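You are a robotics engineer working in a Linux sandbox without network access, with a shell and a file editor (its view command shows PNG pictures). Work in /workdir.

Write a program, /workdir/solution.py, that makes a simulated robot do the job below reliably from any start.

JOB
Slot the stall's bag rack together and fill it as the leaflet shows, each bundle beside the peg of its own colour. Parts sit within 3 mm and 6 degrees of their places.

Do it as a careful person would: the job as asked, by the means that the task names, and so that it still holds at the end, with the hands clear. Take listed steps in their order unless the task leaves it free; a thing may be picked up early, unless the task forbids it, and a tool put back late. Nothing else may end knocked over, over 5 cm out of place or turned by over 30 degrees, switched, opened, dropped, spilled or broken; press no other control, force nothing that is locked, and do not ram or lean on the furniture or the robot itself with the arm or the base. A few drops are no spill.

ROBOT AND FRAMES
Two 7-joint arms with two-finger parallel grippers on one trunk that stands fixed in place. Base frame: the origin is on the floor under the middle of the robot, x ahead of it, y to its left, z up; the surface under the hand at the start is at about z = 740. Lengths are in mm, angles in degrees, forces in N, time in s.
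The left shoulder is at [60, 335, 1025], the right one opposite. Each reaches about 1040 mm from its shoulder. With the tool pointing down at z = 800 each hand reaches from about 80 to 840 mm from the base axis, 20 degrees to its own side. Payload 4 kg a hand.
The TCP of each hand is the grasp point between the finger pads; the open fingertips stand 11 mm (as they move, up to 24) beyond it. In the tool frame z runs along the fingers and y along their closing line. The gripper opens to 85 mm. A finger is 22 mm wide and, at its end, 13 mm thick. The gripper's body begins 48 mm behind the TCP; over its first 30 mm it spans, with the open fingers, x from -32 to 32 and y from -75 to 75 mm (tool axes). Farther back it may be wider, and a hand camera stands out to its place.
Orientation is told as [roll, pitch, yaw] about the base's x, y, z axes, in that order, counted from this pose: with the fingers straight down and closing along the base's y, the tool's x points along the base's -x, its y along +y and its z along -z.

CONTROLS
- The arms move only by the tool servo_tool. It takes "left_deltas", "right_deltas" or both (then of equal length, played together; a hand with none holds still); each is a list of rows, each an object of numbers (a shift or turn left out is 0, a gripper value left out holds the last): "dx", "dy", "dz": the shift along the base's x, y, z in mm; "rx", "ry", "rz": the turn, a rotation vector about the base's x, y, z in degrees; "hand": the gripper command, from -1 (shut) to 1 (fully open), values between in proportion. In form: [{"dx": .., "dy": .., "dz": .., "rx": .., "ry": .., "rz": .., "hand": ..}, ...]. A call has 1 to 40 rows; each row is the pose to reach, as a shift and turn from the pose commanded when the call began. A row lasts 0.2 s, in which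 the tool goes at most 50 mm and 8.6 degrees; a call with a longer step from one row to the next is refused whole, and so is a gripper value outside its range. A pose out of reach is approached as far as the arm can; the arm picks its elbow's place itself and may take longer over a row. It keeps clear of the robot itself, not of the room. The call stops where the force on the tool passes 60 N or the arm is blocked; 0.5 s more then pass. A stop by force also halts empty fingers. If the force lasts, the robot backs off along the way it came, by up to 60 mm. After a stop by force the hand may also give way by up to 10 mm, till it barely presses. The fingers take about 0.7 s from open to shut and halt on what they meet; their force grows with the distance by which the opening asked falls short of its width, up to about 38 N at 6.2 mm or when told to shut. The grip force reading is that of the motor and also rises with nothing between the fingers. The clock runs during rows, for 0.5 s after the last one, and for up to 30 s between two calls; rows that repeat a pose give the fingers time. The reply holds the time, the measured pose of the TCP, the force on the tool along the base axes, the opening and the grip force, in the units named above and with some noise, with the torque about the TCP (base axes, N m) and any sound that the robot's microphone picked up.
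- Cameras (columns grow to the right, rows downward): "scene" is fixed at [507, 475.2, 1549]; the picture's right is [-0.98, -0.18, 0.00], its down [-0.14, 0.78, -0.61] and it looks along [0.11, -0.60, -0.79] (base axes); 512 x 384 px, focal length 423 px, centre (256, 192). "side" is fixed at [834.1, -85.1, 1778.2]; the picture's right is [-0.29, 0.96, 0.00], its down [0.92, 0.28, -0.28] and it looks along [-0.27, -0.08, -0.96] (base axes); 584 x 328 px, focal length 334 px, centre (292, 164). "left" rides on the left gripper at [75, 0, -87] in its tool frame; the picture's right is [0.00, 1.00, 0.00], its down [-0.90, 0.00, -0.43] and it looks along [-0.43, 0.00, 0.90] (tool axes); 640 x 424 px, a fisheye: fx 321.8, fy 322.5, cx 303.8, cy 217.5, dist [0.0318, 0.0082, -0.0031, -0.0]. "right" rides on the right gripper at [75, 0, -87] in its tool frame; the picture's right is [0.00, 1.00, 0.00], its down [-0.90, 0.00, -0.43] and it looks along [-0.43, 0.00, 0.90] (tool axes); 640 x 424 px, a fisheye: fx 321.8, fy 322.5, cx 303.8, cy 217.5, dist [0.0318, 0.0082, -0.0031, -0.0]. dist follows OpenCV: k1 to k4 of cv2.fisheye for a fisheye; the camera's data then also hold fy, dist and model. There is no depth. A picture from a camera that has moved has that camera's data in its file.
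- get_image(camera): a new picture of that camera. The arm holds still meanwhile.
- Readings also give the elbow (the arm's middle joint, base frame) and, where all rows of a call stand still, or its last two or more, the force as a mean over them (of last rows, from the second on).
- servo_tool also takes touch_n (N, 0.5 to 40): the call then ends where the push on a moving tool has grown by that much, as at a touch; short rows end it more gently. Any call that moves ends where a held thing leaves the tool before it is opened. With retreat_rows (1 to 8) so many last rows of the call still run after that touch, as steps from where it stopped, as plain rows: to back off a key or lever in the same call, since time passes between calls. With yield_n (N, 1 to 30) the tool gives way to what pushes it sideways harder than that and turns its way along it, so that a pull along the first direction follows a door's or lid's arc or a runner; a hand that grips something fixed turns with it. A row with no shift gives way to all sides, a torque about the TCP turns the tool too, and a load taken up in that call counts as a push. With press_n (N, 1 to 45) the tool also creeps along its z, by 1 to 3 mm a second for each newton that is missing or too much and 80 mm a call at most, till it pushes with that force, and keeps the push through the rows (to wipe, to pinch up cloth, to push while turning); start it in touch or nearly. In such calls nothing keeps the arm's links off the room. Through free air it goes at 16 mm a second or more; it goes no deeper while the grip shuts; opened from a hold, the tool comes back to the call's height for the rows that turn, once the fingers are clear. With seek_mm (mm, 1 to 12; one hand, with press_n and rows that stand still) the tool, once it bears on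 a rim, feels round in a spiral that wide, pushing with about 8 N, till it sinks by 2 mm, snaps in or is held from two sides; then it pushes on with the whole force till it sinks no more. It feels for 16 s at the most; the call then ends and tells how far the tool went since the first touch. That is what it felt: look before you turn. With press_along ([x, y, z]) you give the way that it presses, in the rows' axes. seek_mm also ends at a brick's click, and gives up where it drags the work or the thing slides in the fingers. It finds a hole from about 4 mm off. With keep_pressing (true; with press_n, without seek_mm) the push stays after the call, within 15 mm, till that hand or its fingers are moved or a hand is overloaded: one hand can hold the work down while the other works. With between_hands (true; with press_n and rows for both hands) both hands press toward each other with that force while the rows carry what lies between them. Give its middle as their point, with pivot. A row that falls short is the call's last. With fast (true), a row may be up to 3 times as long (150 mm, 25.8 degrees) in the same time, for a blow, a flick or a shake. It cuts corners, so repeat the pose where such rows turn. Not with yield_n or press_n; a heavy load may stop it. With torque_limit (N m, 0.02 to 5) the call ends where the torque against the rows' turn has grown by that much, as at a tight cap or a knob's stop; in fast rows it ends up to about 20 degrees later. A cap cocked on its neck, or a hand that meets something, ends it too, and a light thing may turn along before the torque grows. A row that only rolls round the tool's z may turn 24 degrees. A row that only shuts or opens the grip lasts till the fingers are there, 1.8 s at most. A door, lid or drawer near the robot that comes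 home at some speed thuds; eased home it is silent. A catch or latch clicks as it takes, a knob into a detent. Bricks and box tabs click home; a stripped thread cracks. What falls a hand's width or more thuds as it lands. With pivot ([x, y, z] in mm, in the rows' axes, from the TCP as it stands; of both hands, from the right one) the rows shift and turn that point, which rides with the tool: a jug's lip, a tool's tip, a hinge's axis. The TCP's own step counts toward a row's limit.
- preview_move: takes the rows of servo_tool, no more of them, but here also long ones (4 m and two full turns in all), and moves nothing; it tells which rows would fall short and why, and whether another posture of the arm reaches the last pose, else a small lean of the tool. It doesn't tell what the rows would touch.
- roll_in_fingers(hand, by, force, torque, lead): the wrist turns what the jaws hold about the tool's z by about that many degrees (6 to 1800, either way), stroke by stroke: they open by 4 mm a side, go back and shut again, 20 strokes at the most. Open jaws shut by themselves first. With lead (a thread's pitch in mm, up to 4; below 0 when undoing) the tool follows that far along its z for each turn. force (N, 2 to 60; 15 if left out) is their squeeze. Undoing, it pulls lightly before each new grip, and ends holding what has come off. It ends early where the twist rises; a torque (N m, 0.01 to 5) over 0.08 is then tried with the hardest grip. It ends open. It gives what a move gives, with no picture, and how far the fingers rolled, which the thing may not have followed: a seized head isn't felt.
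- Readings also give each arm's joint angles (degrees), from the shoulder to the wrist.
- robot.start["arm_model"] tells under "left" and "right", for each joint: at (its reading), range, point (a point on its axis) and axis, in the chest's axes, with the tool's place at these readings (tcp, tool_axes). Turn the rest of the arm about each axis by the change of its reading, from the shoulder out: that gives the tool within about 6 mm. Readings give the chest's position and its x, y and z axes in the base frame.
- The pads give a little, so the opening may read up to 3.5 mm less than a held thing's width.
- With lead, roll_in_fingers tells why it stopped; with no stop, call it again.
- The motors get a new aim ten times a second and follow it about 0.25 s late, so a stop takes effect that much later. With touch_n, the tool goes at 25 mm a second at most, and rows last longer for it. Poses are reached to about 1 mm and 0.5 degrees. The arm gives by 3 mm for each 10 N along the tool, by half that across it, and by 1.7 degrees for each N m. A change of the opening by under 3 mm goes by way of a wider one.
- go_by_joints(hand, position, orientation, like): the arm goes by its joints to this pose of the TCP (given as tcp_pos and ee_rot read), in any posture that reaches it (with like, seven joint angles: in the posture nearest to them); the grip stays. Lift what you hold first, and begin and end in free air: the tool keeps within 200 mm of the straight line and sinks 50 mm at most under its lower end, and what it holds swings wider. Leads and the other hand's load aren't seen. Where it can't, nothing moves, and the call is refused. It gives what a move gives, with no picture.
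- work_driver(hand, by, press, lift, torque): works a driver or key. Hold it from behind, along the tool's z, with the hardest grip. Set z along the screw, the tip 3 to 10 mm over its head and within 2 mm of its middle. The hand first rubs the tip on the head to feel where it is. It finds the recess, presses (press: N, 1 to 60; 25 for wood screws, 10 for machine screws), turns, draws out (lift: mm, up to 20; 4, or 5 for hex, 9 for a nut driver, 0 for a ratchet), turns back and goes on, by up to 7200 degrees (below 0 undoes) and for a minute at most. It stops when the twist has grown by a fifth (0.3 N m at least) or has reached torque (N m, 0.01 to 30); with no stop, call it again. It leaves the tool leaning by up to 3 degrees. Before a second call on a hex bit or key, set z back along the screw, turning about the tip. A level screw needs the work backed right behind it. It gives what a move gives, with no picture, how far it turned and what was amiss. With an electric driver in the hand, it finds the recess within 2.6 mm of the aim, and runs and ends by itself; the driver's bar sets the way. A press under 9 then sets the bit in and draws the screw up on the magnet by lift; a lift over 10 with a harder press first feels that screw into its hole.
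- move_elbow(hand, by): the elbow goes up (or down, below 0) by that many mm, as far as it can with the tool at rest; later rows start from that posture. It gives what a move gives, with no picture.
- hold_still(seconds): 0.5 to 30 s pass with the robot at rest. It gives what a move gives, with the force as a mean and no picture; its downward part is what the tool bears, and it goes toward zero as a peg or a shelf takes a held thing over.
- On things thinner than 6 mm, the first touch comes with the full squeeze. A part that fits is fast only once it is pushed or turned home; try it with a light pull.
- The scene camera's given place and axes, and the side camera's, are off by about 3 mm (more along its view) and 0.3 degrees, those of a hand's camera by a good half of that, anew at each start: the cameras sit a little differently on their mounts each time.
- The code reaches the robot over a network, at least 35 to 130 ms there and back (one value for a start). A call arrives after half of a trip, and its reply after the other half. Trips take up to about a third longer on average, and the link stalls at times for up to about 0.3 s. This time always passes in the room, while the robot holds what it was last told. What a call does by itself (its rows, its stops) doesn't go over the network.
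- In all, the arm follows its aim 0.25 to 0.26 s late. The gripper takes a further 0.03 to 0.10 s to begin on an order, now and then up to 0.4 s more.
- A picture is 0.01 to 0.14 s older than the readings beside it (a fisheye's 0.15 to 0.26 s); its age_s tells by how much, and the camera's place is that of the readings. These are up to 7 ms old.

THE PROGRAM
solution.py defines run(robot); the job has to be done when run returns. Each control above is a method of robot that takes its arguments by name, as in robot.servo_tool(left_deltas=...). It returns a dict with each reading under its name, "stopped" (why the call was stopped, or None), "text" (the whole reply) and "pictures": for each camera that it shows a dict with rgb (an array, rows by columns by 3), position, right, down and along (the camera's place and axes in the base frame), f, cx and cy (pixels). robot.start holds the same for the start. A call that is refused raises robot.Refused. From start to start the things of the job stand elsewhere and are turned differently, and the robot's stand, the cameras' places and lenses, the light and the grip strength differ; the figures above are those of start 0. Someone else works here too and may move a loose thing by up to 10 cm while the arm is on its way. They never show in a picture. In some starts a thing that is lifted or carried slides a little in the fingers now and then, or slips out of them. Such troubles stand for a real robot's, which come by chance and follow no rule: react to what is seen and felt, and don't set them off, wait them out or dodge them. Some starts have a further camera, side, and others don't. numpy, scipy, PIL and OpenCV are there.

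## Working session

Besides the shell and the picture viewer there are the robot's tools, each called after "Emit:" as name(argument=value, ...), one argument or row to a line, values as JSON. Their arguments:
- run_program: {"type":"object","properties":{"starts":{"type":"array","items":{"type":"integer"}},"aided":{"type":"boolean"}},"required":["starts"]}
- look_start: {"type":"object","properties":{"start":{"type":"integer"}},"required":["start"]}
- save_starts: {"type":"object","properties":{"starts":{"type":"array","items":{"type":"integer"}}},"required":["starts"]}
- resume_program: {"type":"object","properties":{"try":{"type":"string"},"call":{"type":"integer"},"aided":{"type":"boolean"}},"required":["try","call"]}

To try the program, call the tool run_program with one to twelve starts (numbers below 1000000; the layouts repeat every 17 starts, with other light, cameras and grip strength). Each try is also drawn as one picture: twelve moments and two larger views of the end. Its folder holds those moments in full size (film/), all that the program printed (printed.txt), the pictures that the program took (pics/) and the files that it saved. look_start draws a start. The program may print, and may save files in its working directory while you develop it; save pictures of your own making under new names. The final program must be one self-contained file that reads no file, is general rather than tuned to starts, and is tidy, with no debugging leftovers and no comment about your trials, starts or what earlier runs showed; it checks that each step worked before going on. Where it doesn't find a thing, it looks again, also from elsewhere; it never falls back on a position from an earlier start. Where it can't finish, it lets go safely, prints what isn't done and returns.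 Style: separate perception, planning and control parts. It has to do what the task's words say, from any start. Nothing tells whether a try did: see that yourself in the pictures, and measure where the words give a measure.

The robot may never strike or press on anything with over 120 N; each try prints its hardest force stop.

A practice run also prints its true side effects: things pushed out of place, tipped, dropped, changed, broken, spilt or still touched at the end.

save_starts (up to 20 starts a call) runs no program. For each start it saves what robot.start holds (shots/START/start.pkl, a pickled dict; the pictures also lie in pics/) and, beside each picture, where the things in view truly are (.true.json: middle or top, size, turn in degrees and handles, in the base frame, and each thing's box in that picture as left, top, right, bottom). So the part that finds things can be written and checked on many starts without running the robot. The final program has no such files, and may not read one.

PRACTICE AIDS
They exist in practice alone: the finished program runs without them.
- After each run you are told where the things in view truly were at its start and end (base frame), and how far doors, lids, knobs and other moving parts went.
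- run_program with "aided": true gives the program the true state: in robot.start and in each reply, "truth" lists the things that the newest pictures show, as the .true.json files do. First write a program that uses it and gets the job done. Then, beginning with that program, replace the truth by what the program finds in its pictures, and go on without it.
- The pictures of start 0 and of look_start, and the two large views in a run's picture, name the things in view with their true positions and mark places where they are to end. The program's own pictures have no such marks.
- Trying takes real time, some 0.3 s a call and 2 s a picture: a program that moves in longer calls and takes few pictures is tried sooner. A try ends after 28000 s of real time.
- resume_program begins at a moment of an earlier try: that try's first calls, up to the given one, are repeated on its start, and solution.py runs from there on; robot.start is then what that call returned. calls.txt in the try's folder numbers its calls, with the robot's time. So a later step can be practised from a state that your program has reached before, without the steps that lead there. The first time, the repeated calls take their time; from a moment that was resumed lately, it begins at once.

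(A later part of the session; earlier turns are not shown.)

```bash
cd /workdir; cat src/00_head.py src/10_geom.py src/20_shapes.py
```

```text
"""Assemble the stall's bag rack as its leaflet shows, and fill it.

The leaflet's steps: two slotted sides into the base's grooves, five cross walls onto them, four pegs into
the base, two posts, the sign into the posts, and each bundle beside the peg of its colour.

Lengths are in mm and angles in degrees; a pose is a 4 x 4 matrix in the robot's base frame.
"""
import copy
import itertools
from dataclasses import dataclass
from functools import cached_property

import cv2
import numpy as np
from scipy import ndimage
from scipy.spatial.transform import Rotation


# ======================================================================================================
# Geometry
# ======================================================================================================

X, Y, Z = np.eye(3)


def shift(x=0.0, y=0.0, z=0.0):
    pose = np.eye(4)
    pose[:3, 3] = x, y, z
    return pose


def turn(axis, degrees=1.0):
    pose = np.eye(4)
    pose[:3, :3] = Rotation.from_rotvec(np.multiply(axis, degrees), degrees=True).as_matrix()
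    return pose


def twist(six):
    return shift(*six[:3]) @ turn(six[3:])


def untwist(pose):
    return np.r_[pose[:3, 3], Rotation.from_matrix(pose[:3, :3]).as_rotvec(degrees=True)]


def level(x, y, z, yaw=0.0):
    return shift(x, y, z) @ turn(Z, yaw)


def inv(pose):
    return np.linalg.inv(pose)


def apply(pose, points):
    return np.asarray(points, float) @ np.swapaxes(pose[..., :3, :3], -1, -2) + (
        pose[:3, 3] if pose.ndim == 2 else pose[..., None, :3, 3])


def place_of(pose):
    return pose[..., :3, 3]


def yaw_of(pose):
    return float(np.degrees(np.arctan2(pose[1, 0], pose[0, 0])))


def length(vectors):
    return np.linalg.norm(vectors, axis=-1)


def unit(vectors):
    return vectors / np.maximum(length(vectors), 1e-9)[..., None]


def angle(a, b):
    return np.degrees(np.arccos(np.clip(np.sum(unit(a) * unit(b), -1), -1, 1)))


def wrap(degrees):
    return (degrees + 180.0) % 360.0 - 180.0


def distance(a, b):
    return float(length(place_of(a) - place_of(b)))


def swing(a, b):
    """The shortest turn that takes direction a to direction b, as a rotation vector."""
    return unit(np.cross(a, b)) * angle(a, b)


class Boxes:
    """A set of oriented boxes, for clearances and lines of sight."""

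    def __init__(self, poses=(), halves=()):
        self.poses = np.reshape(poses, (-1, 4, 4)).astype(float)
        self.halves = np.reshape(halves, (-1, 3)).astype(float)

    @classmethod
    def spanning(cls, *spans):
        """Boxes given as (x0, x1, y0, y1, z0, z1)."""
        spans = np.reshape(spans, (-1, 3, 2))
        return cls([shift(*s.mean(1)) for s in spans], abs(spans[..., 1] - spans[..., 0]) / 2)

    @classmethod
    def bar(cls, a, b, half):
        return cls([shift(*(a + b) / 2) @ turn(swing(Z, b - a))], [(half, half, length(b - a) / 2 + half)])

    def __add__(self, other):
        return Boxes(np.concatenate([self.poses, other.poses]), np.concatenate([self.halves, other.halves]))

    def at(self, pose):
        return Boxes(pose @ self.poses, self.halves)

    def near(self, point, reach):
        keep = self.distances(point[None])[0] < reach
        return Boxes(self.poses[keep], self.halves[keep])

    def grown(self, by):
        return Boxes(self.poses, np.maximum(self.halves + by, 0.05))

    def corners(self):
        signs = np.array(list(itertools.product((-1, 1), repeat=3)))
        return apply(self.poses, signs * self.halves[:, None]).reshape(-1, 3)

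    def local(self, points):
        """Points in every box's own axes: points by boxes by 3."""
        axes = self.poses[:, :3, :3]
        turned = points @ axes.transpose(1, 0, 2).reshape(3, -1)
        return turned.reshape(len(points), len(axes), 3) - np.einsum('bi,bij->bj', place_of(self.poses), axes)

    def distances(self, points):
        return length(np.maximum(abs(self.local(points)) - self.halves, 0))

    def hide(self, eye, points):
        """Which of the points cannot be seen from the eye."""
        start = self.local(eye[None])
        ray = self.local(points) - start
        ray = np.where(abs(ray) < 1e-9, 1e-9, ray)
        a, b = (-self.halves - start) / ray, (self.halves - start) / ray
        enter, leave = np.minimum(a, b).max(2), np.maximum(a, b).min(2)
        return ((enter < leave) & (enter < 1) & (enter > 0)).any(1)

    def gaps(self, poses, others, limit=25.0):
        """Clearance from the other boxes, up to limit, with this set carried to each of the poses."""
        mine = (poses[:, None] @ self.poses).reshape(-1, 4, 4)
        halves = np.tile(self.halves, (len(poses), 1))
        extent = (abs(mine[:, :3, :3]) @ halves[..., None])[:, None, :, 0] + limit
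        extent = extent + (abs(others.poses[:, :3, :3]) @ others.halves[..., None])[..., 0]
        i, j = np.nonzero((abs(place_of(mine)[:, None] - place_of(others.poses)) < extent).all(2))
        axes_a, axes_b = mine[i, :3, :3].transpose(0, 2, 1), others.poses[j, :3, :3].transpose(0, 2, 1)
        crossed = unit(np.cross(axes_a[:, :, None], axes_b[:, None]).reshape(-1, 9, 3) + 1e-7 * axes_a[:, :1])
        axes = np.concatenate([axes_a, axes_b, crossed], 1)
        apart = abs(axes @ (place_of(others.poses[j]) - place_of(mine[i]))[..., None])
        apart -= abs(axes @ mine[i, :3, :3]) @ halves[i, :, None]
        apart -= abs(axes @ others.poses[j, :3, :3]) @ others.halves[j, :, None]
        result = np.full(len(poses), limit)
        np.minimum.at(result, i // len(self.halves), apart[..., 0].max(1, initial=-1e9))
        return result


# ======================================================================================================
# The kit and the gripper
# ======================================================================================================

def segment(a, b, spacing=8.0):
    """Samples along a straight edge: rows of a point and the edge's direction."""
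    a, b = np.asarray(a, float), np.asarray(b, float)
    count = max(2, int(round(length(b - a) / spacing)))
    inset = min(0.35, 2.0 / length(b - a))
    along = np.linspace(inset, 1 - inset, count)[:, None]
    return np.hstack([a + along * (b - a), np.tile(unit(b - a), (count, 1))])


def loop(corners, spacing=8.0):
    return np.vstack([segment(a, b, spacing) for a, b in zip(corners, np.roll(corners, -1, 0))])


def rectangle(x0, x1, y0, y1, z, spacing=8.0):
    return loop([(x0, y0, z), (x1, y0, z), (x1, y1, z), (x0, y1, z)], spacing)


def circle(x, y, z, radius, count=10):
    a = np.arange(count) * 2 * np.pi / count
    return np.c_[x + radius * np.cos(a), y + radius * np.sin(a), z + 0 * a, -np.sin(a), np.cos(a), 0 * a]


def prism(outline, thickness, spacing=8.0):
    """The edges of an outline in the x-z plane that is extruded along y."""
    half = thickness / 2
    faces = [loop([(x, y, z) for x, z in outline], spacing) for y in (-half, half)]
    return np.vstack(faces + [segment((x, -half, z), (x, half, z), 1.5 + thickness / 12) for x, z in outline])


def notched(width, height, slots=(), slot_width=6.4, depth=0.0):
    """A plate's outline with slots cut from its top edge (depth > 0) or its bottom edge (depth < 0)."""
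    w, h = width / 2, height / 2 * (-1 if depth < 0 else 1)
    outline = [(w, h), (w, -h), (-w, -h), (-w, h)]
    for x in slots:
        x0, x1 = x - slot_width / 2, x + slot_width / 2
        outline += [(x0, h), (x0, h - depth), (x1, h - depth), (x1, h)]
    return outline


class Shape:
    """A thing's model: the boxes that it fills and the edges that it shows."""

    def __init__(self, name, boxes, lines):
        self.name, self.boxes, self.lines = name, boxes, lines
        corners = boxes.corners()
        self.size = corners.max(0) - corners.min(0)

    def edges(self, eye):
        """The edge samples that the thing itself leaves in sight of an eye, given in its own frame."""
        return self.lines[~self.boxes.grown(-0.4).hide(eye, self.lines[:, :3])]


class PegShape(Shape):
    """A round head on a stem; the origin is the middle of the head and the stem points along -z."""
    RADIUS, HALF, STEM_RADIUS, TIP = 9.5, 10.0, 4.0, -24.0

    def __init__(self):
        boxes = Boxes.spanning((-8.5, 8.5, -8.5, 8.5, -self.HALF, self.HALF), (-4, 4, -4, 4, self.TIP, -self.HALF))
        super().__init__('peg', boxes, np.zeros((0, 6)))
        self.size = np.array([19.0, 19.0, 34.0])

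    def edges(self, eye):
        head = self.outline(eye, self.RADIUS, -self.HALF, self.HALF, 1.0)
        stem = self.outline(eye, self.STEM_RADIUS, self.TIP, -self.HALF, 0.5)
        ray = eye - stem[:, :3]
        sight = stem[:, None, :3] + np.linspace(1, 30, 20)[:, None] * unit(ray)[:, None]
        hidden = ((length(sight[..., :2]) < self.RADIUS + 0.5) & (abs(sight[..., 2]) < self.HALF)).any(1)
        return np.vstack([head, stem[~hidden & (stem[:, 2] < -self.HALF - 1)]])

    @staticmethod
    def outline(eye, radius, low, high, bevel):
        toward = np.arctan2(eye[1], eye[0])
        spread = np.arccos(min(1.0, radius / max(length(eye[:2]), 1e-6)))
        rows = []
        for z, outward in ((low, -1), (high, 1)):
            rim = circle(0, 0, z - outward * bevel * 0.4, radius - bevel * 0.4, int(radius * 3))
            facing = rim[:, :2] @ eye[:2] > radius ** 2
            rows.append(rim[facing != ((eye[2] - z) * outward > 0)])
        if spread > 0.3:
            for a in (toward - spread, toward + spread):
                x, y = radius * np.cos(a), radius * np.sin(a)
                rows.append(segment((x, y, low), (x, y, high), 3.0))
        return np.vstack(rows)


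def plate(name, width, thickness, height, **slots):
    boxes = Boxes([np.eye(4)], [(width / 2, thickness / 2, height / 2)])
    return Shape(name, boxes, prism(notched(width, height, **slots), thickness))


COLOURS = ('red', 'green', 'purple', 'orange')        # from the sign's end to the front, as on the leaflet
# Paints, by hue, least saturation and how far brightness makes up for saturation (see tones_of).
PAINTS = {'red': (10, 0.45, 0), 'green': (-147, 0.3, 0), 'purple': (68, 0.33, 0), 'orange': (-54, 0.54, 0.7),
          'teal': (172, 0.22, 0), 'wood': (-52, 0.13, 0)}
WALL_Y = (96.0, 48.0, 0.0, -48.0, -96.0)
BAY_Y = (72.0, 24.0, -24.0, -72.0)
GROOVE_X, PEG_X, POST_X, POST_Y = 88.5, 122.0, 60.0, 132.0
BASE_HEIGHT, BAR_HEIGHT, SOCKET_DEPTH = 22.0, 20.0, 14.0
POST_SLOT, SIGN_NOTCH, BAND = 26.0, 12.0, 13.0
TABLE, STAND_FLOOR = 740.0, 6.0
WORKSPACE = (180, 980, -700, 560)
BAR_HOLES = (-130.0, -78.0, -26.0, 26.0)
BAR_POSTS = (78.0, 130.0)

SIDE = plate('side', 228, 6, 68, slots=WALL_Y[::-1], slot_width=7.0, depth=27.0)
WALL = plate('wall', 208, 6, 64, slots=(-GROOVE_X, GROOVE_X), depth=-27.0)
SIGN = plate('sign', 200, 4, 70, slots=(-POST_X, POST_X), slot_width=16.4, depth=-SIGN_NOTCH)
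SIGN.lines = np.vstack([SIGN.lines] + [                                # its printed panels
    loop([(-94.5, y, -19.6), (94.5, y, -19.6), (94.5, y, 29.5), (-94.5, y, 29.5)], 12.0) for y in (-2, 2)])
POST = plate('post', 16, 16, 140, slots=(0,), slot_width=4.4, depth=POST_SLOT)
POST.lines = POST.lines[:, [1, 0, 2, 4, 3, 5]]                         # its slot runs along x, as the sign does
BUNDLE = plate('bundle', 163, 34, 103)
BUNDLE.lines = np.vstack([BUNDLE.lines] + [                            # its band
    segment((x, y, z), end, spacing) for x in (-BAND, BAND) for y, z in ((-17, 51.5), (17, -51.5))
    for end, spacing in (((x, -y, z), 3.0), ((x, y, -z), 10.0))])
PEG = PegShape()

# The rack's frame lies on the base's top face, midway between the grooves: x toward the pegs, y toward the sign.
BASE_OUTLINE = (-107.75, 138.25, -126.0, 152.0)
BASE = Shape('base', Boxes.spanning((*BASE_OUTLINE, -BASE_HEIGHT, 0)), np.vstack(
    [rectangle(*BASE_OUTLINE, 0, 16.0)]
    + [rectangle(x - 3.2, x + 3.2, -114.2, 114.2, 0, 10.0) for x in (-GROOVE_X, GROOVE_X)]
    + [rectangle(x - 8.2, x + 8.2, POST_Y - 8.2, POST_Y + 8.2, 0, 4.0) for x in (-POST_X, POST_X)]
    + [circle(PEG_X, y, 0, 4.2) for y in BAY_Y]))
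# The bar in which the pegs and posts are kept; its frame lies on its top face with x toward the posts.
BAR = Shape('bar', Boxes.spanning((-154, 154, -20, 20, -BAR_HEIGHT, 0)), np.vstack(
    [rectangle(-154, 154, -20, 20, 0, 14.0)] + [segment((x, -18, 0), (x, 18, 0), 2.5) for x in (-154, 154)]
    + [circle(x, 0, 0, 4.2) for x in BAR_HOLES]))

# The plates' stand; its frame lies on the table, with x along the plates.
STAND = Shape('stand', Boxes.spanning((-76, 76, -165, 165, 0, 20)), np.zeros((0, 6)))
# The leaflet's board; its frame lies midway on its foot, with z up the board and x out of its back.
LEAFLET = Shape('leaflet', Boxes.spanning((0, 4, -210, 210, 0, 300)),
                loop([(0, -210, 0), (0, 210, 0), (0, 210, 300), (0, -210, 300)], 14.0))
LEAFLET_LEAN = 30.0

# The edges of the open finger pads in the tool frame, by which a hand's camera is located on its mount.
PADS = Shape('pads', Boxes.spanning((0, 1, 0, 1, -301, -300)), np.vstack([
    segment(np.multiply(a, (1, side, 1)), np.multiply(b, (1, side, 1)), spacing)
    for side in (-1, 1) for a, b, spacing in (
        ((11, 42.9, -24), (11, 42.9, 8), 3), ((11, 49.6, -24), (11, 49.6, 8), 3),
        ((11, 42.9, 10.2), (11, 49.6, 10.2), 1.2), ((11, 42.9, -26.7), (11, 49.6, -26.7), 1.2),
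        ((9, 42.6, 10.2), (-8, 42.6, 10.2), 2), ((-10.1, 42.6, -22), (-10.1, 42.6, 6), 3))]))
CAMERA_MOUNT = shift(75, 0, -87) @ turn(Y, -25.5) @ turn(Z, 90)
DOWN = turn(Y, 180)                                   # the tool's axes with the fingers straight down


def finger_reach(width):
    """How far the fingertips stand beyond the TCP at an opening."""
    return float(np.interp(width, (0, 20, 35, 47, 65, 85), (24.0, 23.6, 22.5, 21.0, 17.3, 11.0)))


def sliding_freedoms(grip):
    """Which of a held part's six freedoms the pads leave open, given its pose in the tool frame."""
    closing = abs(grip[1, :3]) > 0.7
    return np.r_[~closing, closing]


def gripper_boxes(width):
    """The hand at an opening, in the tool frame."""
    y, tip = width / 2, finger_reach(width)
    pairs = [(-11, 11, y, y + 13, tip - 45, tip),                      # finger
             (-13, 13, y + 3, y + 32, tip - 57, tip - 43),             # its lever
             (-19.5, 19.5, min(y + 3, 6), y + 17, -60, tip - 45),      # inner link
             (-15, 15, 57, 75, -95, -36),                              # outer link
             (-30, 30, 20, 40, -100, -62)]
    mirrored = [(x0, x1, -y1, -y0, z0, z1) for x0, x1, y0, y1, z0, z1 in pairs]
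    return Boxes.spanning(*pairs, *mirrored,
                          (-30, 30, -24, 24, -100, -49),               # palm
                          (-15, 15, -57, 57, -95, -72),
                          (-38, 38, -38, 38, -310, -100),              # wrist
                          (-54, -29, -17, 17, -122, -82),
                          (38, 99, -16, 16, -128, -90),                # camera
                          (63, 90, -16, 16, -90, -83),
                          (35, 82, -46, 46, -180, -128))
```

```bash
cd /workdir; cat src/30_vision.py src/35_find.py
```

```text
# ======================================================================================================
# Perception: pictures and model fitting
# ======================================================================================================

def sample(image, pixels):
    """Bilinear look-up at any array of (column, row) pairs."""
    flat = pixels.reshape(-1, 2).astype(np.float32)
    padded = np.pad(flat, ((0, -len(flat) % 1024 + 1024), (0, 0))).reshape(-1, 1024, 2)
    values = cv2.remap(image, padded, None, cv2.INTER_LINEAR, borderMode=cv2.BORDER_REPLICATE)
    return values.reshape(-1, *image.shape[2:])[:len(flat)].reshape(pixels.shape[:-1] + image.shape[2:])


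def tones_of(rgb):
    """Log red over green, log blue over green and log brightness, each counted from the table's."""
    logs = np.log(cv2.GaussianBlur(rgb, (0, 0), 0.7) + 8)
    tones = np.dstack([logs[..., 0] - logs[..., 1], logs[..., 2] - logs[..., 1], logs.max(2)])
    few, table = tones[::4, ::4].reshape(-1, 3), np.array([0.08, -0.17, 5.15])
    for reach in (0.16, 0.09):
        near = (length(few[:, :2] - table[:2]) < reach) & (abs(few[:, 2] - table[2]) < 0.45)
        if near.mean() > 0.04:
            table = np.median(few[near], 0)
    tones[..., 2] += 0.2 * ramp(rgb.max(2), 245, 253)                  # clipped pixels are brighter than they read
    return (tones - table).astype(np.float32)


def ramp(values, zero, one):
    return np.clip((values - zero) / (one - zero), 0, 1).astype(np.float32)


def paint_in(tones, colour, faint=False):
    """How likely tones are to show a paint; faint also accepts it mixed with white."""
    hue, least, gloss = PAINTS[colour]
    off_hue = abs(wrap(np.degrees(np.arctan2(tones[..., 1], tones[..., 0])) - hue))
    saturation = length(tones[..., :2])
    vivid = ramp(saturation + gloss * tones[..., 2], least - 0.07, least + 0.07)
    if faint:
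        vivid = ramp(saturation, 0.07, 0.15) * ramp(tones[..., 2], -0.15, 0.05)
    return ramp(off_hue, 32, 22) * vivid * ramp(tones[..., 2], -1.6, -1.3)


class Shot:
    """One picture, with its camera and the parts of the robot that stand in its way."""

    def __init__(self, picture, robot_boxes=Boxes(), pose=None):
        self.rgb = np.asarray(picture['rgb'], np.float32)
        self.focal = np.array([picture['f'], picture.get('fy', picture['f'])], float)
        self.centre = np.array([picture['cx'], picture['cy']], float)
        self.fisheye = np.array(picture['dist'], float) if picture.get('model') == 'fisheye' else None
        if pose is None:
            axes = np.stack([picture['right'], picture['down'], picture['along']], 1)
            pose = shift(*picture['position']) @ turn(Rotation.from_matrix(axes).as_rotvec(degrees=True))
        self.pose = pose
        apart = robot_boxes.distances(self.eye[None])[0] > 12
        self.robot_boxes = Boxes(robot_boxes.poses[apart], robot_boxes.halves[apart])
        tone = cv2.GaussianBlur(np.log(self.rgb + 40), (0, 0), 0.6)
        tone += 1.5 * (tone - tone.mean(2, keepdims=True))             # wood differs from wood more in hue than in light
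        gx, gy = (cv2.Sobel(tone, cv2.CV_32F, dx, 1 - dx, scale=0.125) for dx in (1, 0))
        self.gradient = np.dstack([gx, gy]).reshape(*tone.shape[:2], 2, 3)
        self.tensor = np.dstack([(gx * gx).sum(2), (gx * gy).sum(2), (gy * gy).sum(2)])
        self.tones, self.paints = tones_of(self.rgb), {}

    @property
    def eye(self):
        return place_of(self.pose)

    def moved(self, by):
        shot = copy.copy(self)
        shot.pose, shot.robot_boxes = by @ self.pose, self.robot_boxes.at(by)
        return shot

    def project(self, points):
        """Pixels of points in the base frame, and whether they lie within the picture."""
        local = (points - self.eye) @ self.pose[:3, :3]
        across, depth = length(local[..., :2]), local[..., 2]
        if self.fisheye is None:
            scale = 1 / np.maximum(depth, 1e-3)
        else:
            theta = np.arctan2(across, depth)
            k, t = self.fisheye, theta * theta
            scale = theta * (1 + t * (k[0] + t * (k[1] + t * (k[2] + t * k[3])))) / np.maximum(across, 1e-9)
        pixels = self.centre + self.focal * local[..., :2] * scale[..., None]
        size = np.array(self.rgb.shape[1::-1])
        return pixels, ((pixels > 3) & (pixels < size - 4)).all(-1) & (depth > 0.5 * across)

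    def rays(self, pixels):
        """Directions in the base frame of the rays through pixels."""
        flat = (np.asarray(pixels, float) - self.centre) / self.focal
        radius = length(flat)[..., None]
        if self.fisheye is None:
            theta = np.arctan(radius)
        else:
            angles = np.linspace(0, 1.3, 200)
            theta = np.interp(radius, angles * np.polyval([*self.fisheye[::-1], 1], angles ** 2), angles)
        return np.concatenate([unit(flat) * np.sin(theta), np.cos(theta)], -1) @ self.pose[:3, :3].T

    def covered(self, boxes):
        """A mask of the pixels on which the boxes lie."""
        mask = np.zeros(self.rgb.shape[:2], np.uint8)
        corners = boxes.corners().reshape(-1, 8, 3)
        shares = np.linspace(0, 1, 7)[:, None, None, None]
        ends = [corners[:, [a for a in range(8) for bit in (1, 2, 4) if not a & bit]],
                corners[:, [a | bit for a in range(8) for bit in (1, 2, 4) if not a & bit]]]
        for points in np.moveaxis(ends[0] + shares * (ends[1] - ends[0]), 0, 1).reshape(len(corners), 84, 3):
            points = points[angle(points - self.eye, self.pose[:3, 2]) < 76]
            if len(points) > 2:
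                cv2.fillConvexPoly(mask, cv2.convexHull(np.round(self.project(points)[0]).astype(np.int32)), 1)
        return mask > 0

    @cached_property
    def masked(self):
        return self.covered(self.robot_boxes)

    def paint(self, colour):
        if colour not in self.paints:
            self.paints[colour] = paint_in(self.tones, colour)
        return self.paints[colour]

    def sees(self, points, blockers=Boxes()):
        return self.project(points)[1] & ~(self.robot_boxes + blockers).hide(self.eye, points)

    def edge_normals(self, points, directions):
        pixels, inside = self.project(points)
        along = unit(self.project(points + 0.2 * directions)[0] - pixels)
        return pixels, np.stack([-along[..., 1], along[..., 0]], -1), inside

    def edge_strength(self, pixels, normals):
        """How clearly the picture shows an edge across the normals, from 0 to 1."""
        xx, xy, yy = np.moveaxis(sample(self.tensor, pixels), -1, 0)
        nx, ny = normals[..., 0], normals[..., 1]
        across = np.maximum(xx * nx * nx + 2 * xy * nx * ny + yy * ny * ny, 0)
        clear = np.maximum(np.sqrt(across) - 1.5 * np.sqrt(np.maximum(xx + yy - across, 0)), 0)
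        return clear ** 2 / (clear ** 2 + 0.04 ** 2)

    def nearest_edges(self, pixels, normals, reach):
        """Offsets along the normals to the likeliest edges within reach (pixels), and their strengths."""
        steps = np.arange(-reach - 0.5, reach + 0.6, 0.5)
        spots = pixels[:, None] + steps[:, None] * normals[:, None]
        slope = sum(sample(np.ascontiguousarray(self.gradient[:, :, k]), spots) * normals[:, k, None, None]
                    for k in (0, 1))
        slope = length(slope)
        before, here, after = slope[:, :-2], slope[:, 1:-1], slope[:, 2:]
        strength = self.edge_strength(spots[:, 1:-1], normals[:, None]) * ((here >= before) & (here > after))
        rows = np.arange(len(pixels))
        best = np.argmax(strength * here ** 0.3 * np.exp(-(steps[1:-1] / reach) ** 2), 1)
        a, b, c = before[rows, best], here[rows, best], after[rows, best]
        return steps[1 + best] + 0.25 * (a - c) / np.minimum(a - 2 * b + c, -1e-9), strength[rows, best]


@dataclass
class Match:
    """A fitted pose; support is the share of the edges in sight that the pictures confirm."""
    pose: np.ndarray
    support: float
    count: int

    def holds(self, support=0.45, count=12):
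        return self.support >= support and self.count >= count


def edges_in_sight(shape, pose, shot, blockers):
    """The edge samples that a shot can show, thinned out where they are foreshortened."""
    eye = apply(inv(pose), shot.eye)
    lines = shape.edges(eye)
    breadth = np.minimum(1.4 * length(np.cross(unit(lines[:, :3] - eye), lines[:, 3:])), 1)
    lines = lines[(np.diff(np.floor(np.cumsum(np.r_[0.5, breadth]))) > 0) & (breadth > 0.35)]
    return lines[shot.sees(apply(pose, lines[:, :3]), blockers)]


def edge_scores(shape, poses, shots, blockers=Boxes(), most=120):
    """Mean edge strength for each of many poses that lie close to the first of them."""
    total, count = np.zeros(len(poses)), np.full(len(poses), 4.0)
    for shot in shots:
        lines = edges_in_sight(shape, poses[0], shot, blockers)
        lines = lines[::len(lines) // most + 1]
        directions = lines[:, 3:] @ poses[:, :3, :3].transpose(0, 2, 1)
        pixels, normals, inside = shot.edge_normals(apply(poses, lines[:, :3]), directions)
        total += (shot.edge_strength(pixels, normals) * inside).sum(1)
        count += inside.sum(1)
    return total / count


def sweep(shape, pose, shots, spans, steps, blockers=Boxes(), pivot=(0, 0, 0)):
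    """The best pose on a grid of shifts and of turns about a pivot (six spans and steps, in the thing's own axes)."""
    axes = [np.arange(-(span // step), span // step + 1) * step for span, step in zip(spans, steps)]
    grid = np.array(sorted(itertools.product(*axes), key=lambda six: sum(map(abs, six))), float)
    moves = np.tile(np.eye(4), (len(grid), 1, 1))
    moves[:, :3, 3], moves[:, :3, :3] = grid[:, :3], Rotation.from_rotvec(grid[:, 3:], degrees=True).as_matrix()
    moves = shift(*pivot) @ moves @ inv(shift(*pivot))
    scores = edge_scores(shape, pose @ moves, shots, blockers)
    return pose @ moves[np.argmax(scores - 0.012 * length(grid / np.maximum(spans, 1e-9)))]


def fit(shape, pose, shots, slack, blockers=Boxes(), reaches=(4, 3, 2, 1.5), prior=None):
    """Pull a model's edges onto the pictures' edges; slack is how far each of its six freedoms may stray."""
    prior = pose if prior is None else prior
    stiffness = 1 / np.maximum(slack, 1e-4) ** 2
    support, count = 0.0, 0
    for reach in reaches:
        rows, offsets, strengths = [], [], []
        for shot in shots:
            lines = edges_in_sight(shape, pose, shot, blockers)
            if len(lines):
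                pixels, normals, _ = shot.edge_normals(apply(pose, lines[:, :3]), lines[:, 3:] @ pose[:3, :3].T)
                nudged = np.array([pose @ twist(six) for six in 0.01 * np.eye(6)])
                rows.append(np.sum((shot.project(apply(nudged, lines[:, :3]))[0] - pixels) * normals, 2).T / 0.01)
                offset, strength = shot.nearest_edges(pixels, normals, reach)
                offsets.append(offset)
                strengths.append(strength)
        if not rows:
            break
        rows, offsets, strengths = np.vstack(rows), np.concatenate(offsets), np.concatenate(strengths)
        strayed, step = untwist(inv(prior) @ pose), np.zeros(6)
        for _ in range(6):
            weights = strengths / (1 + ((offsets - rows @ step) / (0.4 * reach)) ** 2) ** 2
            step = np.linalg.solve(rows.T @ (rows * weights[:, None]) + np.diag(stiffness),
                                   rows.T @ (weights * offsets) - stiffness * strayed)
        pose = pose @ twist(step)
        count = len(offsets)
        support = float(np.mean((strengths > 0.2) & (abs(offsets - rows @ step) < 1.3)))
    return Match(pose, support, count)


def camera_mount(picture, tool):
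    """Where the hand's camera sits in the tool frame, from the open finger pads in its picture."""
    shot = Shot(picture, pose=tool @ CAMERA_MOUNT)
    pose = sweep(PADS, tool, [shot], (4.5, 4.5, 4.5, 0, 0, 0), (0.5, 0.5, 0.75, 1, 1, 1))
    match = fit(PADS, pose, [shot], np.array([4, 4, 4, 0.4, 0.4, 0.4]), reaches=(3, 2, 1.5), prior=tool)
    return inv(match.pose) @ shot.pose if match.holds(0.4) else None


class Plan:
    """A level grid over part of the table, onto which pictures are projected as if seen from straight above."""

    def __init__(self, area, z, cell):
        x0, x1, y0, y1 = area
        self.cell, self.z = cell, z
        self.points = np.stack(np.meshgrid(np.arange(x0, x1, cell), np.arange(y0, y1, cell), [z]), -1)[:, :, 0]

    def blend(self, shots, layer, blockers=Boxes()):
        """The mean over the shots of an image that is made from each, leaving out what the blockers cover."""
        total, seen = 0.0, 0.3
        for shot in shots:
            pixels, inside = shot.project(self.points)
            weight = inside * (1 - sample(np.float32(shot.masked | shot.covered(blockers)), pixels))
            total, seen = total + weight * sample(layer(shot), pixels), seen + weight
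        return (total / seen).astype(np.float32)

    def search(self, images, score, yaws, count, apart):
        """The level poses at which a score peaks.

        The score is given one function for each image, which takes a rectangle in the sought thing's axes as
        (x, y, half length, half width) and returns the image's mean over it for every place of the thing.
        """
        rows, columns = self.points.shape[:2]
        side = int(np.hypot(rows, columns)) + 2

        def means_of(image):
            def mean(x, y, half_x, half_y):
                size = [2 * int(round(half / self.cell - 0.5)) + 1 for half in (half_x, half_y)]
                return np.roll(cv2.blur(image, size), (-round(y / self.cell), -round(x / self.cell)), (0, 1))
            return mean

        scores = []
        for yaw in yaws:
            warp = cv2.getRotationMatrix2D((columns / 2, rows / 2), float(yaw), 1.0)
            warp[:, 2] += (side - columns) / 2, (side - rows) / 2
            turned = score(*(means_of(cv2.warpAffine(image, warp, (side, side))) for image in images))
            scores.append(cv2.warpAffine(turned, warp, (columns, rows), flags=cv2.INTER_LINEAR | cv2.WARP_INVERSE_MAP))
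        scores = np.array(scores)
        best = scores.max(0)
        found = []
        for _ in range(count):
            cell = np.unravel_index(best.argmax(), best.shape)
            found.append(level(*self.points[cell], yaws[scores[(..., *cell)].argmax()]))
            best[(abs(apply(inv(found[-1]), self.points)[..., :2]) < apart).all(-1)] = -np.inf
        return found


def area_round(pose, half_x, half_y=None):
    x, y, _ = place_of(pose)
    half_y = half_y or half_x
    return x - half_x, x + half_x, y - half_y, y + half_y


def dark_lines(shot):
    """How much darker each pixel is than its surroundings, for grooves and holes."""
    red = cv2.GaussianBlur(shot.rgb[..., 0], (0, 0), 0.5) + 10
    size = 2 * int(7 * shot.focal[0] / (shot.eye[2] - TABLE) + 1.5) + 1
    return np.clip(1 - red / cv2.morphologyEx(red, cv2.MORPH_CLOSE, np.ones((size, size), np.uint8)), 0, 0.4)


def settle(shape, pose, shots, blockers=Boxes(), span=6.0):
    """Fit a thing that stands level, from a pose that is some mm and a few degrees off."""
    pose = sweep(shape, pose, shots, (span, span, 0, 0, 0, 3), (span / 4, span / 4, 1, 1, 1, 1), blockers)
    return fit(shape, pose, shots, np.array([span, span, 0.3, 0, 0, 3]), blockers, (3, 2, 1.5))


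def best_of(matches, support, count=12):
    return max((match for match in matches if match.holds(support, count)), key=lambda match: match.support,
               default=None)


def find_base(shots, area, blockers=Boxes()):
    """The rack's frame, from the base's dark grooves and holes."""
    def score(dark):
        holes = sum(dark(x, POST_Y, 7, 7) for x in (-POST_X, POST_X)) + sum(dark(PEG_X, y, 4, 4) for y in BAY_Y)
        return (np.minimum(dark(-GROOVE_X, 0, 3, 112), dark(GROOVE_X, 0, 3, 112)) + 0.12 * holes
                - dark(0, 0, 75, 110) - 0.7 * dark(PEG_X, 0, 14, 120))

    plan = Plan(area, TABLE + BASE_HEIGHT, 3.0)
    poses = plan.search([plan.blend(shots, dark_lines)], score, np.arange(0, 360, 2.0), 2, 12)
    return best_of((settle(BASE, pose, shots, blockers, 8.0) for pose in poses), 0.4, 60)


def find_bar(shots, area, blockers):
    """The bar, as a strip of wood with bare table around it; its x points to the end with the posts."""
    def score(wood):
        return (wood(0, 0, 152, 17) - 0.6 * np.maximum(wood(0, -29, 150, 5), wood(0, 29, 150, 5))
                - 0.05 * (wood(-163, 0, 7, 16) + wood(163, 0, 7, 16)))

    def posts_seen(pose):
        return sum(edge_scores(POST, post_in_bar(pose, x)[None], shots, blockers)[0] for x in BAR_POSTS)

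    plan = Plan(area, TABLE + BAR_HEIGHT, 3.0)
    wood = plan.blend(shots, lambda shot: ramp(shot.tones[..., 0], 0.04, 0.12) * ramp(shot.tones[..., 2], -0.9, -0.6),
                      blockers)
    poses = plan.search([wood], score, np.arange(0, 180, 2.0), 3, 12)
    match = best_of((settle(BAR, pose, shots, blockers, 8.0) for pose in poses), 0.3, 40)
    return match and settle(BAR, max(match.pose, match.pose @ turn(Z, 180), key=posts_seen), shots, blockers, 2.0)


def post_in_bar(bar, x):
    return bar @ level(x, 0, POST.size[2] / 2 - SOCKET_DEPTH, 90)


def find_leaflet(shots, rack):
    """The leaflet's board, as a tall white sheet behind the base."""
    x, y, _ = place_of(rack)
    grid = np.array(list(itertools.product(np.arange(130, 400, 12), np.arange(-380, 380, 15), np.arange(-30, 31, 5))))
    poses = np.tile(shift(x, y, TABLE + 4), (len(grid), 1, 1))
    poses[:, :2, 3] += grid[:, :2]
    poses[:, :3, :3] = Rotation.from_euler('ZY', np.c_[grid[:, 2], np.full(len(grid), LEAFLET_LEAN)], True).as_matrix()
    rim = LEAFLET.lines[::3]
    outward = np.cross(rim[:, 3:], X)
    scores = 0.0
    for shot in shots:
        paper = shot.tones[..., 2] + 2 * shot.tones[..., 1] - 2 * length(shot.tones[..., :2] - (0, 0.1))
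        paper = cv2.GaussianBlur(cv2.morphologyEx(paper, cv2.MORPH_CLOSE, np.ones((5, 5), np.uint8)), (0, 0), 1.5)
        (inner, seen), (outer, _) = (shot.project(apply(poses, rim[:, :3] + k * outward)) for k in (-12, 12))
        scores = scores + (np.clip(sample(paper, inner) - sample(paper, outer), -0.25, 0.25) * seen).mean(1)
    pose = sweep(LEAFLET, poses[np.argmax(scores)], shots, (9, 12, 0, 0, 0, 3), (3, 3, 1, 1, 1, 1))
    return best_of([fit(LEAFLET, pose, shots, np.array([10, 10, 5, 1, 2, 3]))], 0.45, 40)


def find_upright_bundle(colour, shots, area, blockers):
    """A bundle that stands on its long edge, from the band across its tinted top."""
    def score(band, tint):
        return (band(0, 0, 14, 16) - 0.25 * (band(-21, 0, 4, 15) + band(21, 0, 4, 15))
                + np.minimum(tint(-49, 0, 32, 15), tint(49, 0, 32, 15))
                - 0.25 * (tint(0, -25, 80, 4) + tint(0, 25, 80, 4)) - 0.1 * (tint(-89, 0, 4, 15) + tint(89, 0, 4, 15)))

    plan = Plan(area, TABLE + BUNDLE.size[2], 3.0)
    band = plan.blend(shots, lambda shot: shot.paint(colour))
    tint = plan.blend(shots, lambda shot: paint_in(cv2.GaussianBlur(shot.tones, (0, 0), 2.0), colour, faint=True))
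    pose, = plan.search([band, tint], score, np.arange(0, 180, 4.0), 1, 60)
    return best_of([settle(BUNDLE, pose @ shift(z=-BUNDLE.size[2] / 2), shots, blockers)], 0.3, 40)


def find_stored_plates(shape, colour, count, shots, area, blockers, yaws=np.arange(0, 180, 2.0)):
    """Plates that stand on edge in their stand, from the bright lines of their top edges."""
    def score(lines):
        half = shape.size[0] / 2
        return (lines(0, 0, half, 3) - 0.7 * np.maximum(lines(0, -8, half, 3), lines(0, 8, half, 3))
                - 0.1 * (lines(-half - 6, 0, 5, 3) + lines(half + 6, 0, 5, 3)))

    def bright(shot):
        others = np.maximum(shot.paint('orange'), shot.covered(blockers)) if colour == 'wood' else 0
        return (shot.paint(colour) * (1 - others) * np.exp(shot.tones[..., 2])).astype(np.float32)

    plan = Plan(area, TABLE + STAND_FLOOR + shape.size[2], 2.0)
    poses = plan.search([plan.blend(shots, bright)], score, yaws, count, (200, 24))
    poses = [pose @ shift(z=-shape.size[2] / 2) for pose in poses]
    neighbours = [shape.boxes.at(pose) for pose in poses]
    matches = [settle(shape, pose, shots, sum(neighbours[:i] + neighbours[i + 1:], blockers))
               for i, pose in enumerate(poses)]
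    return [match for match in matches if match.holds(0.4, 30)]


def table_map(shots, known):
    """Points of the table, each with its distance from the table's edge and from anything unknown."""
    def bare(shot):
        return ramp(length(shot.tones[..., :2]), 0.13, 0.09) * ramp(abs(shot.tones[..., 2] + 0.12), 0.45, 0.35)

    plan = Plan(WORKSPACE, TABLE, 5.0)
    points = plan.points.reshape(-1, 3)
    taken = (known.distances(points + Z).min(1) < 12).reshape(plan.points.shape[:2])
    free = cv2.medianBlur(np.uint8((plan.blend(shots, bare, known) > 0.55) | taken), 5)
    return points, ndimage.distance_transform_edt(np.pad(free, 1))[1:-1, 1:-1].ravel() * plan.cell


class PegView:
    """The rays that pass close by a place, each with the likelihood that it shows a peg's colour."""

    def __init__(self, colour, centre, shots, blockers, lookalikes):
        grid = np.stack(np.meshgrid(*[np.arange(-34, 35, 2.0)] * 2), -1).reshape(-1, 2)
        grid = grid[length(grid) < 33]
        self.blockers, self.eyes, rows = blockers, [shot.eye for shot in shots], []
        for index, shot in enumerate(shots):
            points = apply(shift(*centre) @ turn(swing(Z, shot.eye - centre)), np.c_[grid, 0 * grid[:, 0]])
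            points = points[shot.sees(points + 8 * unit(shot.eye - points), blockers.grown(1.0))]
            pixels = shot.project(points)[0]
            clear = sample(np.float32(shot.covered(lookalikes)), pixels) < 0.1
            rows.append(np.c_[points, unit(points - shot.eye), sample(shot.paint(colour), pixels),
                              np.full(len(points), index)][clear])
        rows = np.vstack(rows)
        self.points, self.rays, self.paint, self.shot = rows[:, :3], rows[:, 3:6], rows[:, 6], rows[:, 7].astype(int)

    def outline(self, middle, axis, radius, half):
        """The signed distance of each ray from the outline of a cylinder."""
        offset = self.points - middle
        cosine = self.rays @ axis
        sine = np.sqrt(np.maximum(1 - cosine ** 2, 1e-6))
        depth = np.sum(offset * self.rays, 1)
        along = (offset @ axis - depth * cosine) / sine
        across = np.sqrt(np.maximum(np.sum(offset ** 2, 1) - depth ** 2 - along ** 2, 1e-6))
        beyond, short = abs(along) - half * sine, radius * abs(cosine) + 0.2
        u, v = np.maximum(beyond, 0) / short, across / radius
        k = np.hypot(u, v)
        return np.maximum((k - 1) * k / np.hypot(u / short, v / radius), beyond - short)

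    def silhouette(self, pose, stems, blur):
        axis, middle = pose[:3, 2], place_of(pose)
        head = self.outline(middle, axis, PEG.RADIUS, PEG.HALF)
        stem = self.outline(middle + axis * (PEG.TIP - PEG.HALF) / 2, axis, PEG.STEM_RADIUS, (-PEG.TIP - PEG.HALF) / 2)
        return np.clip(0.5 - np.minimum(head, np.where(stems, stem, np.inf)) / blur, 0, 1)

    def fit(self, pose, slack, blurs=(7, 6, 5, 4, 2.5, 2.5)):
        """Match the peg's outline to its colour; slack is how far it may shift, and turn about its x and y."""
        prior, stiffness = pose, 1 / np.maximum(slack, 1e-3) ** 2

        def moved(five):
            return shift(*five[:3]) @ prior @ turn([*five[3:], 0])

        five, overlap = np.zeros(5), 0.0
        for blur in blurs:
            stem = apply(moved(five), [(0, 0, PEG.TIP + 6)])
            stems = np.array([not self.blockers.grown(-1.0).hide(eye, stem)[0] for eye in self.eyes])[self.shot]
            drawn = self.silhouette(moved(five), stems, blur)
            rows = np.array([self.silhouette(moved(five + step), stems, blur) - drawn for step in 0.3 * np.eye(5)]) / 0.3
            five = five + np.linalg.solve(rows @ rows.T + np.diag(stiffness), rows @ (self.paint - drawn) - stiffness * five)
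            overlap = 2 * drawn @ self.paint / (drawn @ drawn + self.paint @ self.paint + 1e-6)
        return Match(moved(five), float(overlap), int(drawn @ self.paint))


def peg_pose(middle, axis):
    """A peg's pose with its y level, so that fingers from above close along it."""
    heading = np.degrees(np.arctan2(axis[1], axis[0])) if abs(axis[2]) < 0.999 else 0.0
    return level(*middle, heading) @ turn(Y, angle(Z, axis))


def find_peg(colour, shots, area, blockers, lookalikes):
    """A peg in any pose, from the blobs of its colour that the pictures agree on."""
    heights = TABLE + np.arange(10, 100, 5.0)
    spots, layers = [], []
    for shot in shots:
        paint = shot.paint(colour) * ~shot.covered(lookalikes)
        scale = shot.focal[0] / (shot.eye[2] - TABLE)
        layers.append(cv2.GaussianBlur(paint, (0, 0), 4 * scale))
        _, _, stats, middles = cv2.connectedComponentsWithStats(np.uint8(layers[-1] > 0.45))
        for ray in shot.rays(middles[1:][stats[1:, cv2.CC_STAT_AREA] > 30 * scale ** 2]):
            spots.extend(shot.eye + ray * ((heights - shot.eye[2]) / ray[2])[:, None])
    spots = np.array([spot for spot in spots if area[0] < spot[0] < area[1] and area[2] < spot[1] < area[3]])
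    if not len(spots):
        return None
    votes = sum(shot.sees(spots, blockers) * (sample(layer, shot.project(spots)[0]) - 0.3)
                for shot, layer in zip(shots, layers))
    votes = votes - 0.004 * (spots[:, 2] - TABLE) - 10 * (blockers.distances(spots).min(1, initial=99) < 3)
    return resting_peg(colour, spots[np.argmax(votes)], shots, blockers, lookalikes)


def resting_peg(colour, spot, shots, blockers, lookalikes):
    """The pose of the peg near a spot: standing, lying or on its head if one of these fits, or else leaning."""
    view = PegView(colour, spot, shots, blockers, lookalikes)
    column = np.c_[np.tile(spot[:2], (130, 1)), TABLE + np.arange(130)]
    filled = blockers.grown(np.array([2, 2, 0])).distances(column).min(1, initial=9) < 0.5
    guesses = [(Z, TABLE - PEG.TIP)]
    for floor in [TABLE, *column[:-1, 2][filled[:-1] & ~filled[1:]]]:
        guesses += [(turn(Z, heading)[:3, 0], floor + PEG.RADIUS) for heading in range(0, 360, 45)]
        guesses += [(-Z, floor + PEG.HALF)] + [(Z, floor + PEG.HALF), (Z, floor - PEG.TIP)] * int(floor > TABLE)
    ray = unit(sum(unit(eye - spot) for eye in view.eyes))
    matches = [view.fit(peg_pose(spot + ray * (z - spot[2]) / ray[2], axis), (8, 8, 0, 20 * (axis[2] == 0), 0))
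               for axis, z in guesses]

    def merit(match):
        underside = place_of(match.pose) - 8 * Z
        return match.support - 0.05 * (match.pose[2, 2] < -0.5) - (blockers.distances(underside[None]).min() == 0)

    stable = max(matches, key=merit)
    leaning = max((view.fit(stable.pose @ turn(lean), (6, 6, 4, 20, 20)) for lean in (30 * X, -30 * X, 30 * Y, -30 * Y)),
                  key=lambda match: match.support)
    best = leaning if leaning.support > stable.support + 0.05 and 20 < angle(Z, leaning.pose[:3, 2]) < 160 else stable
    return best_of([Match(peg_pose(place_of(best.pose), best.pose[:3, 2]), best.support, best.count)], 0.65, 40)
```

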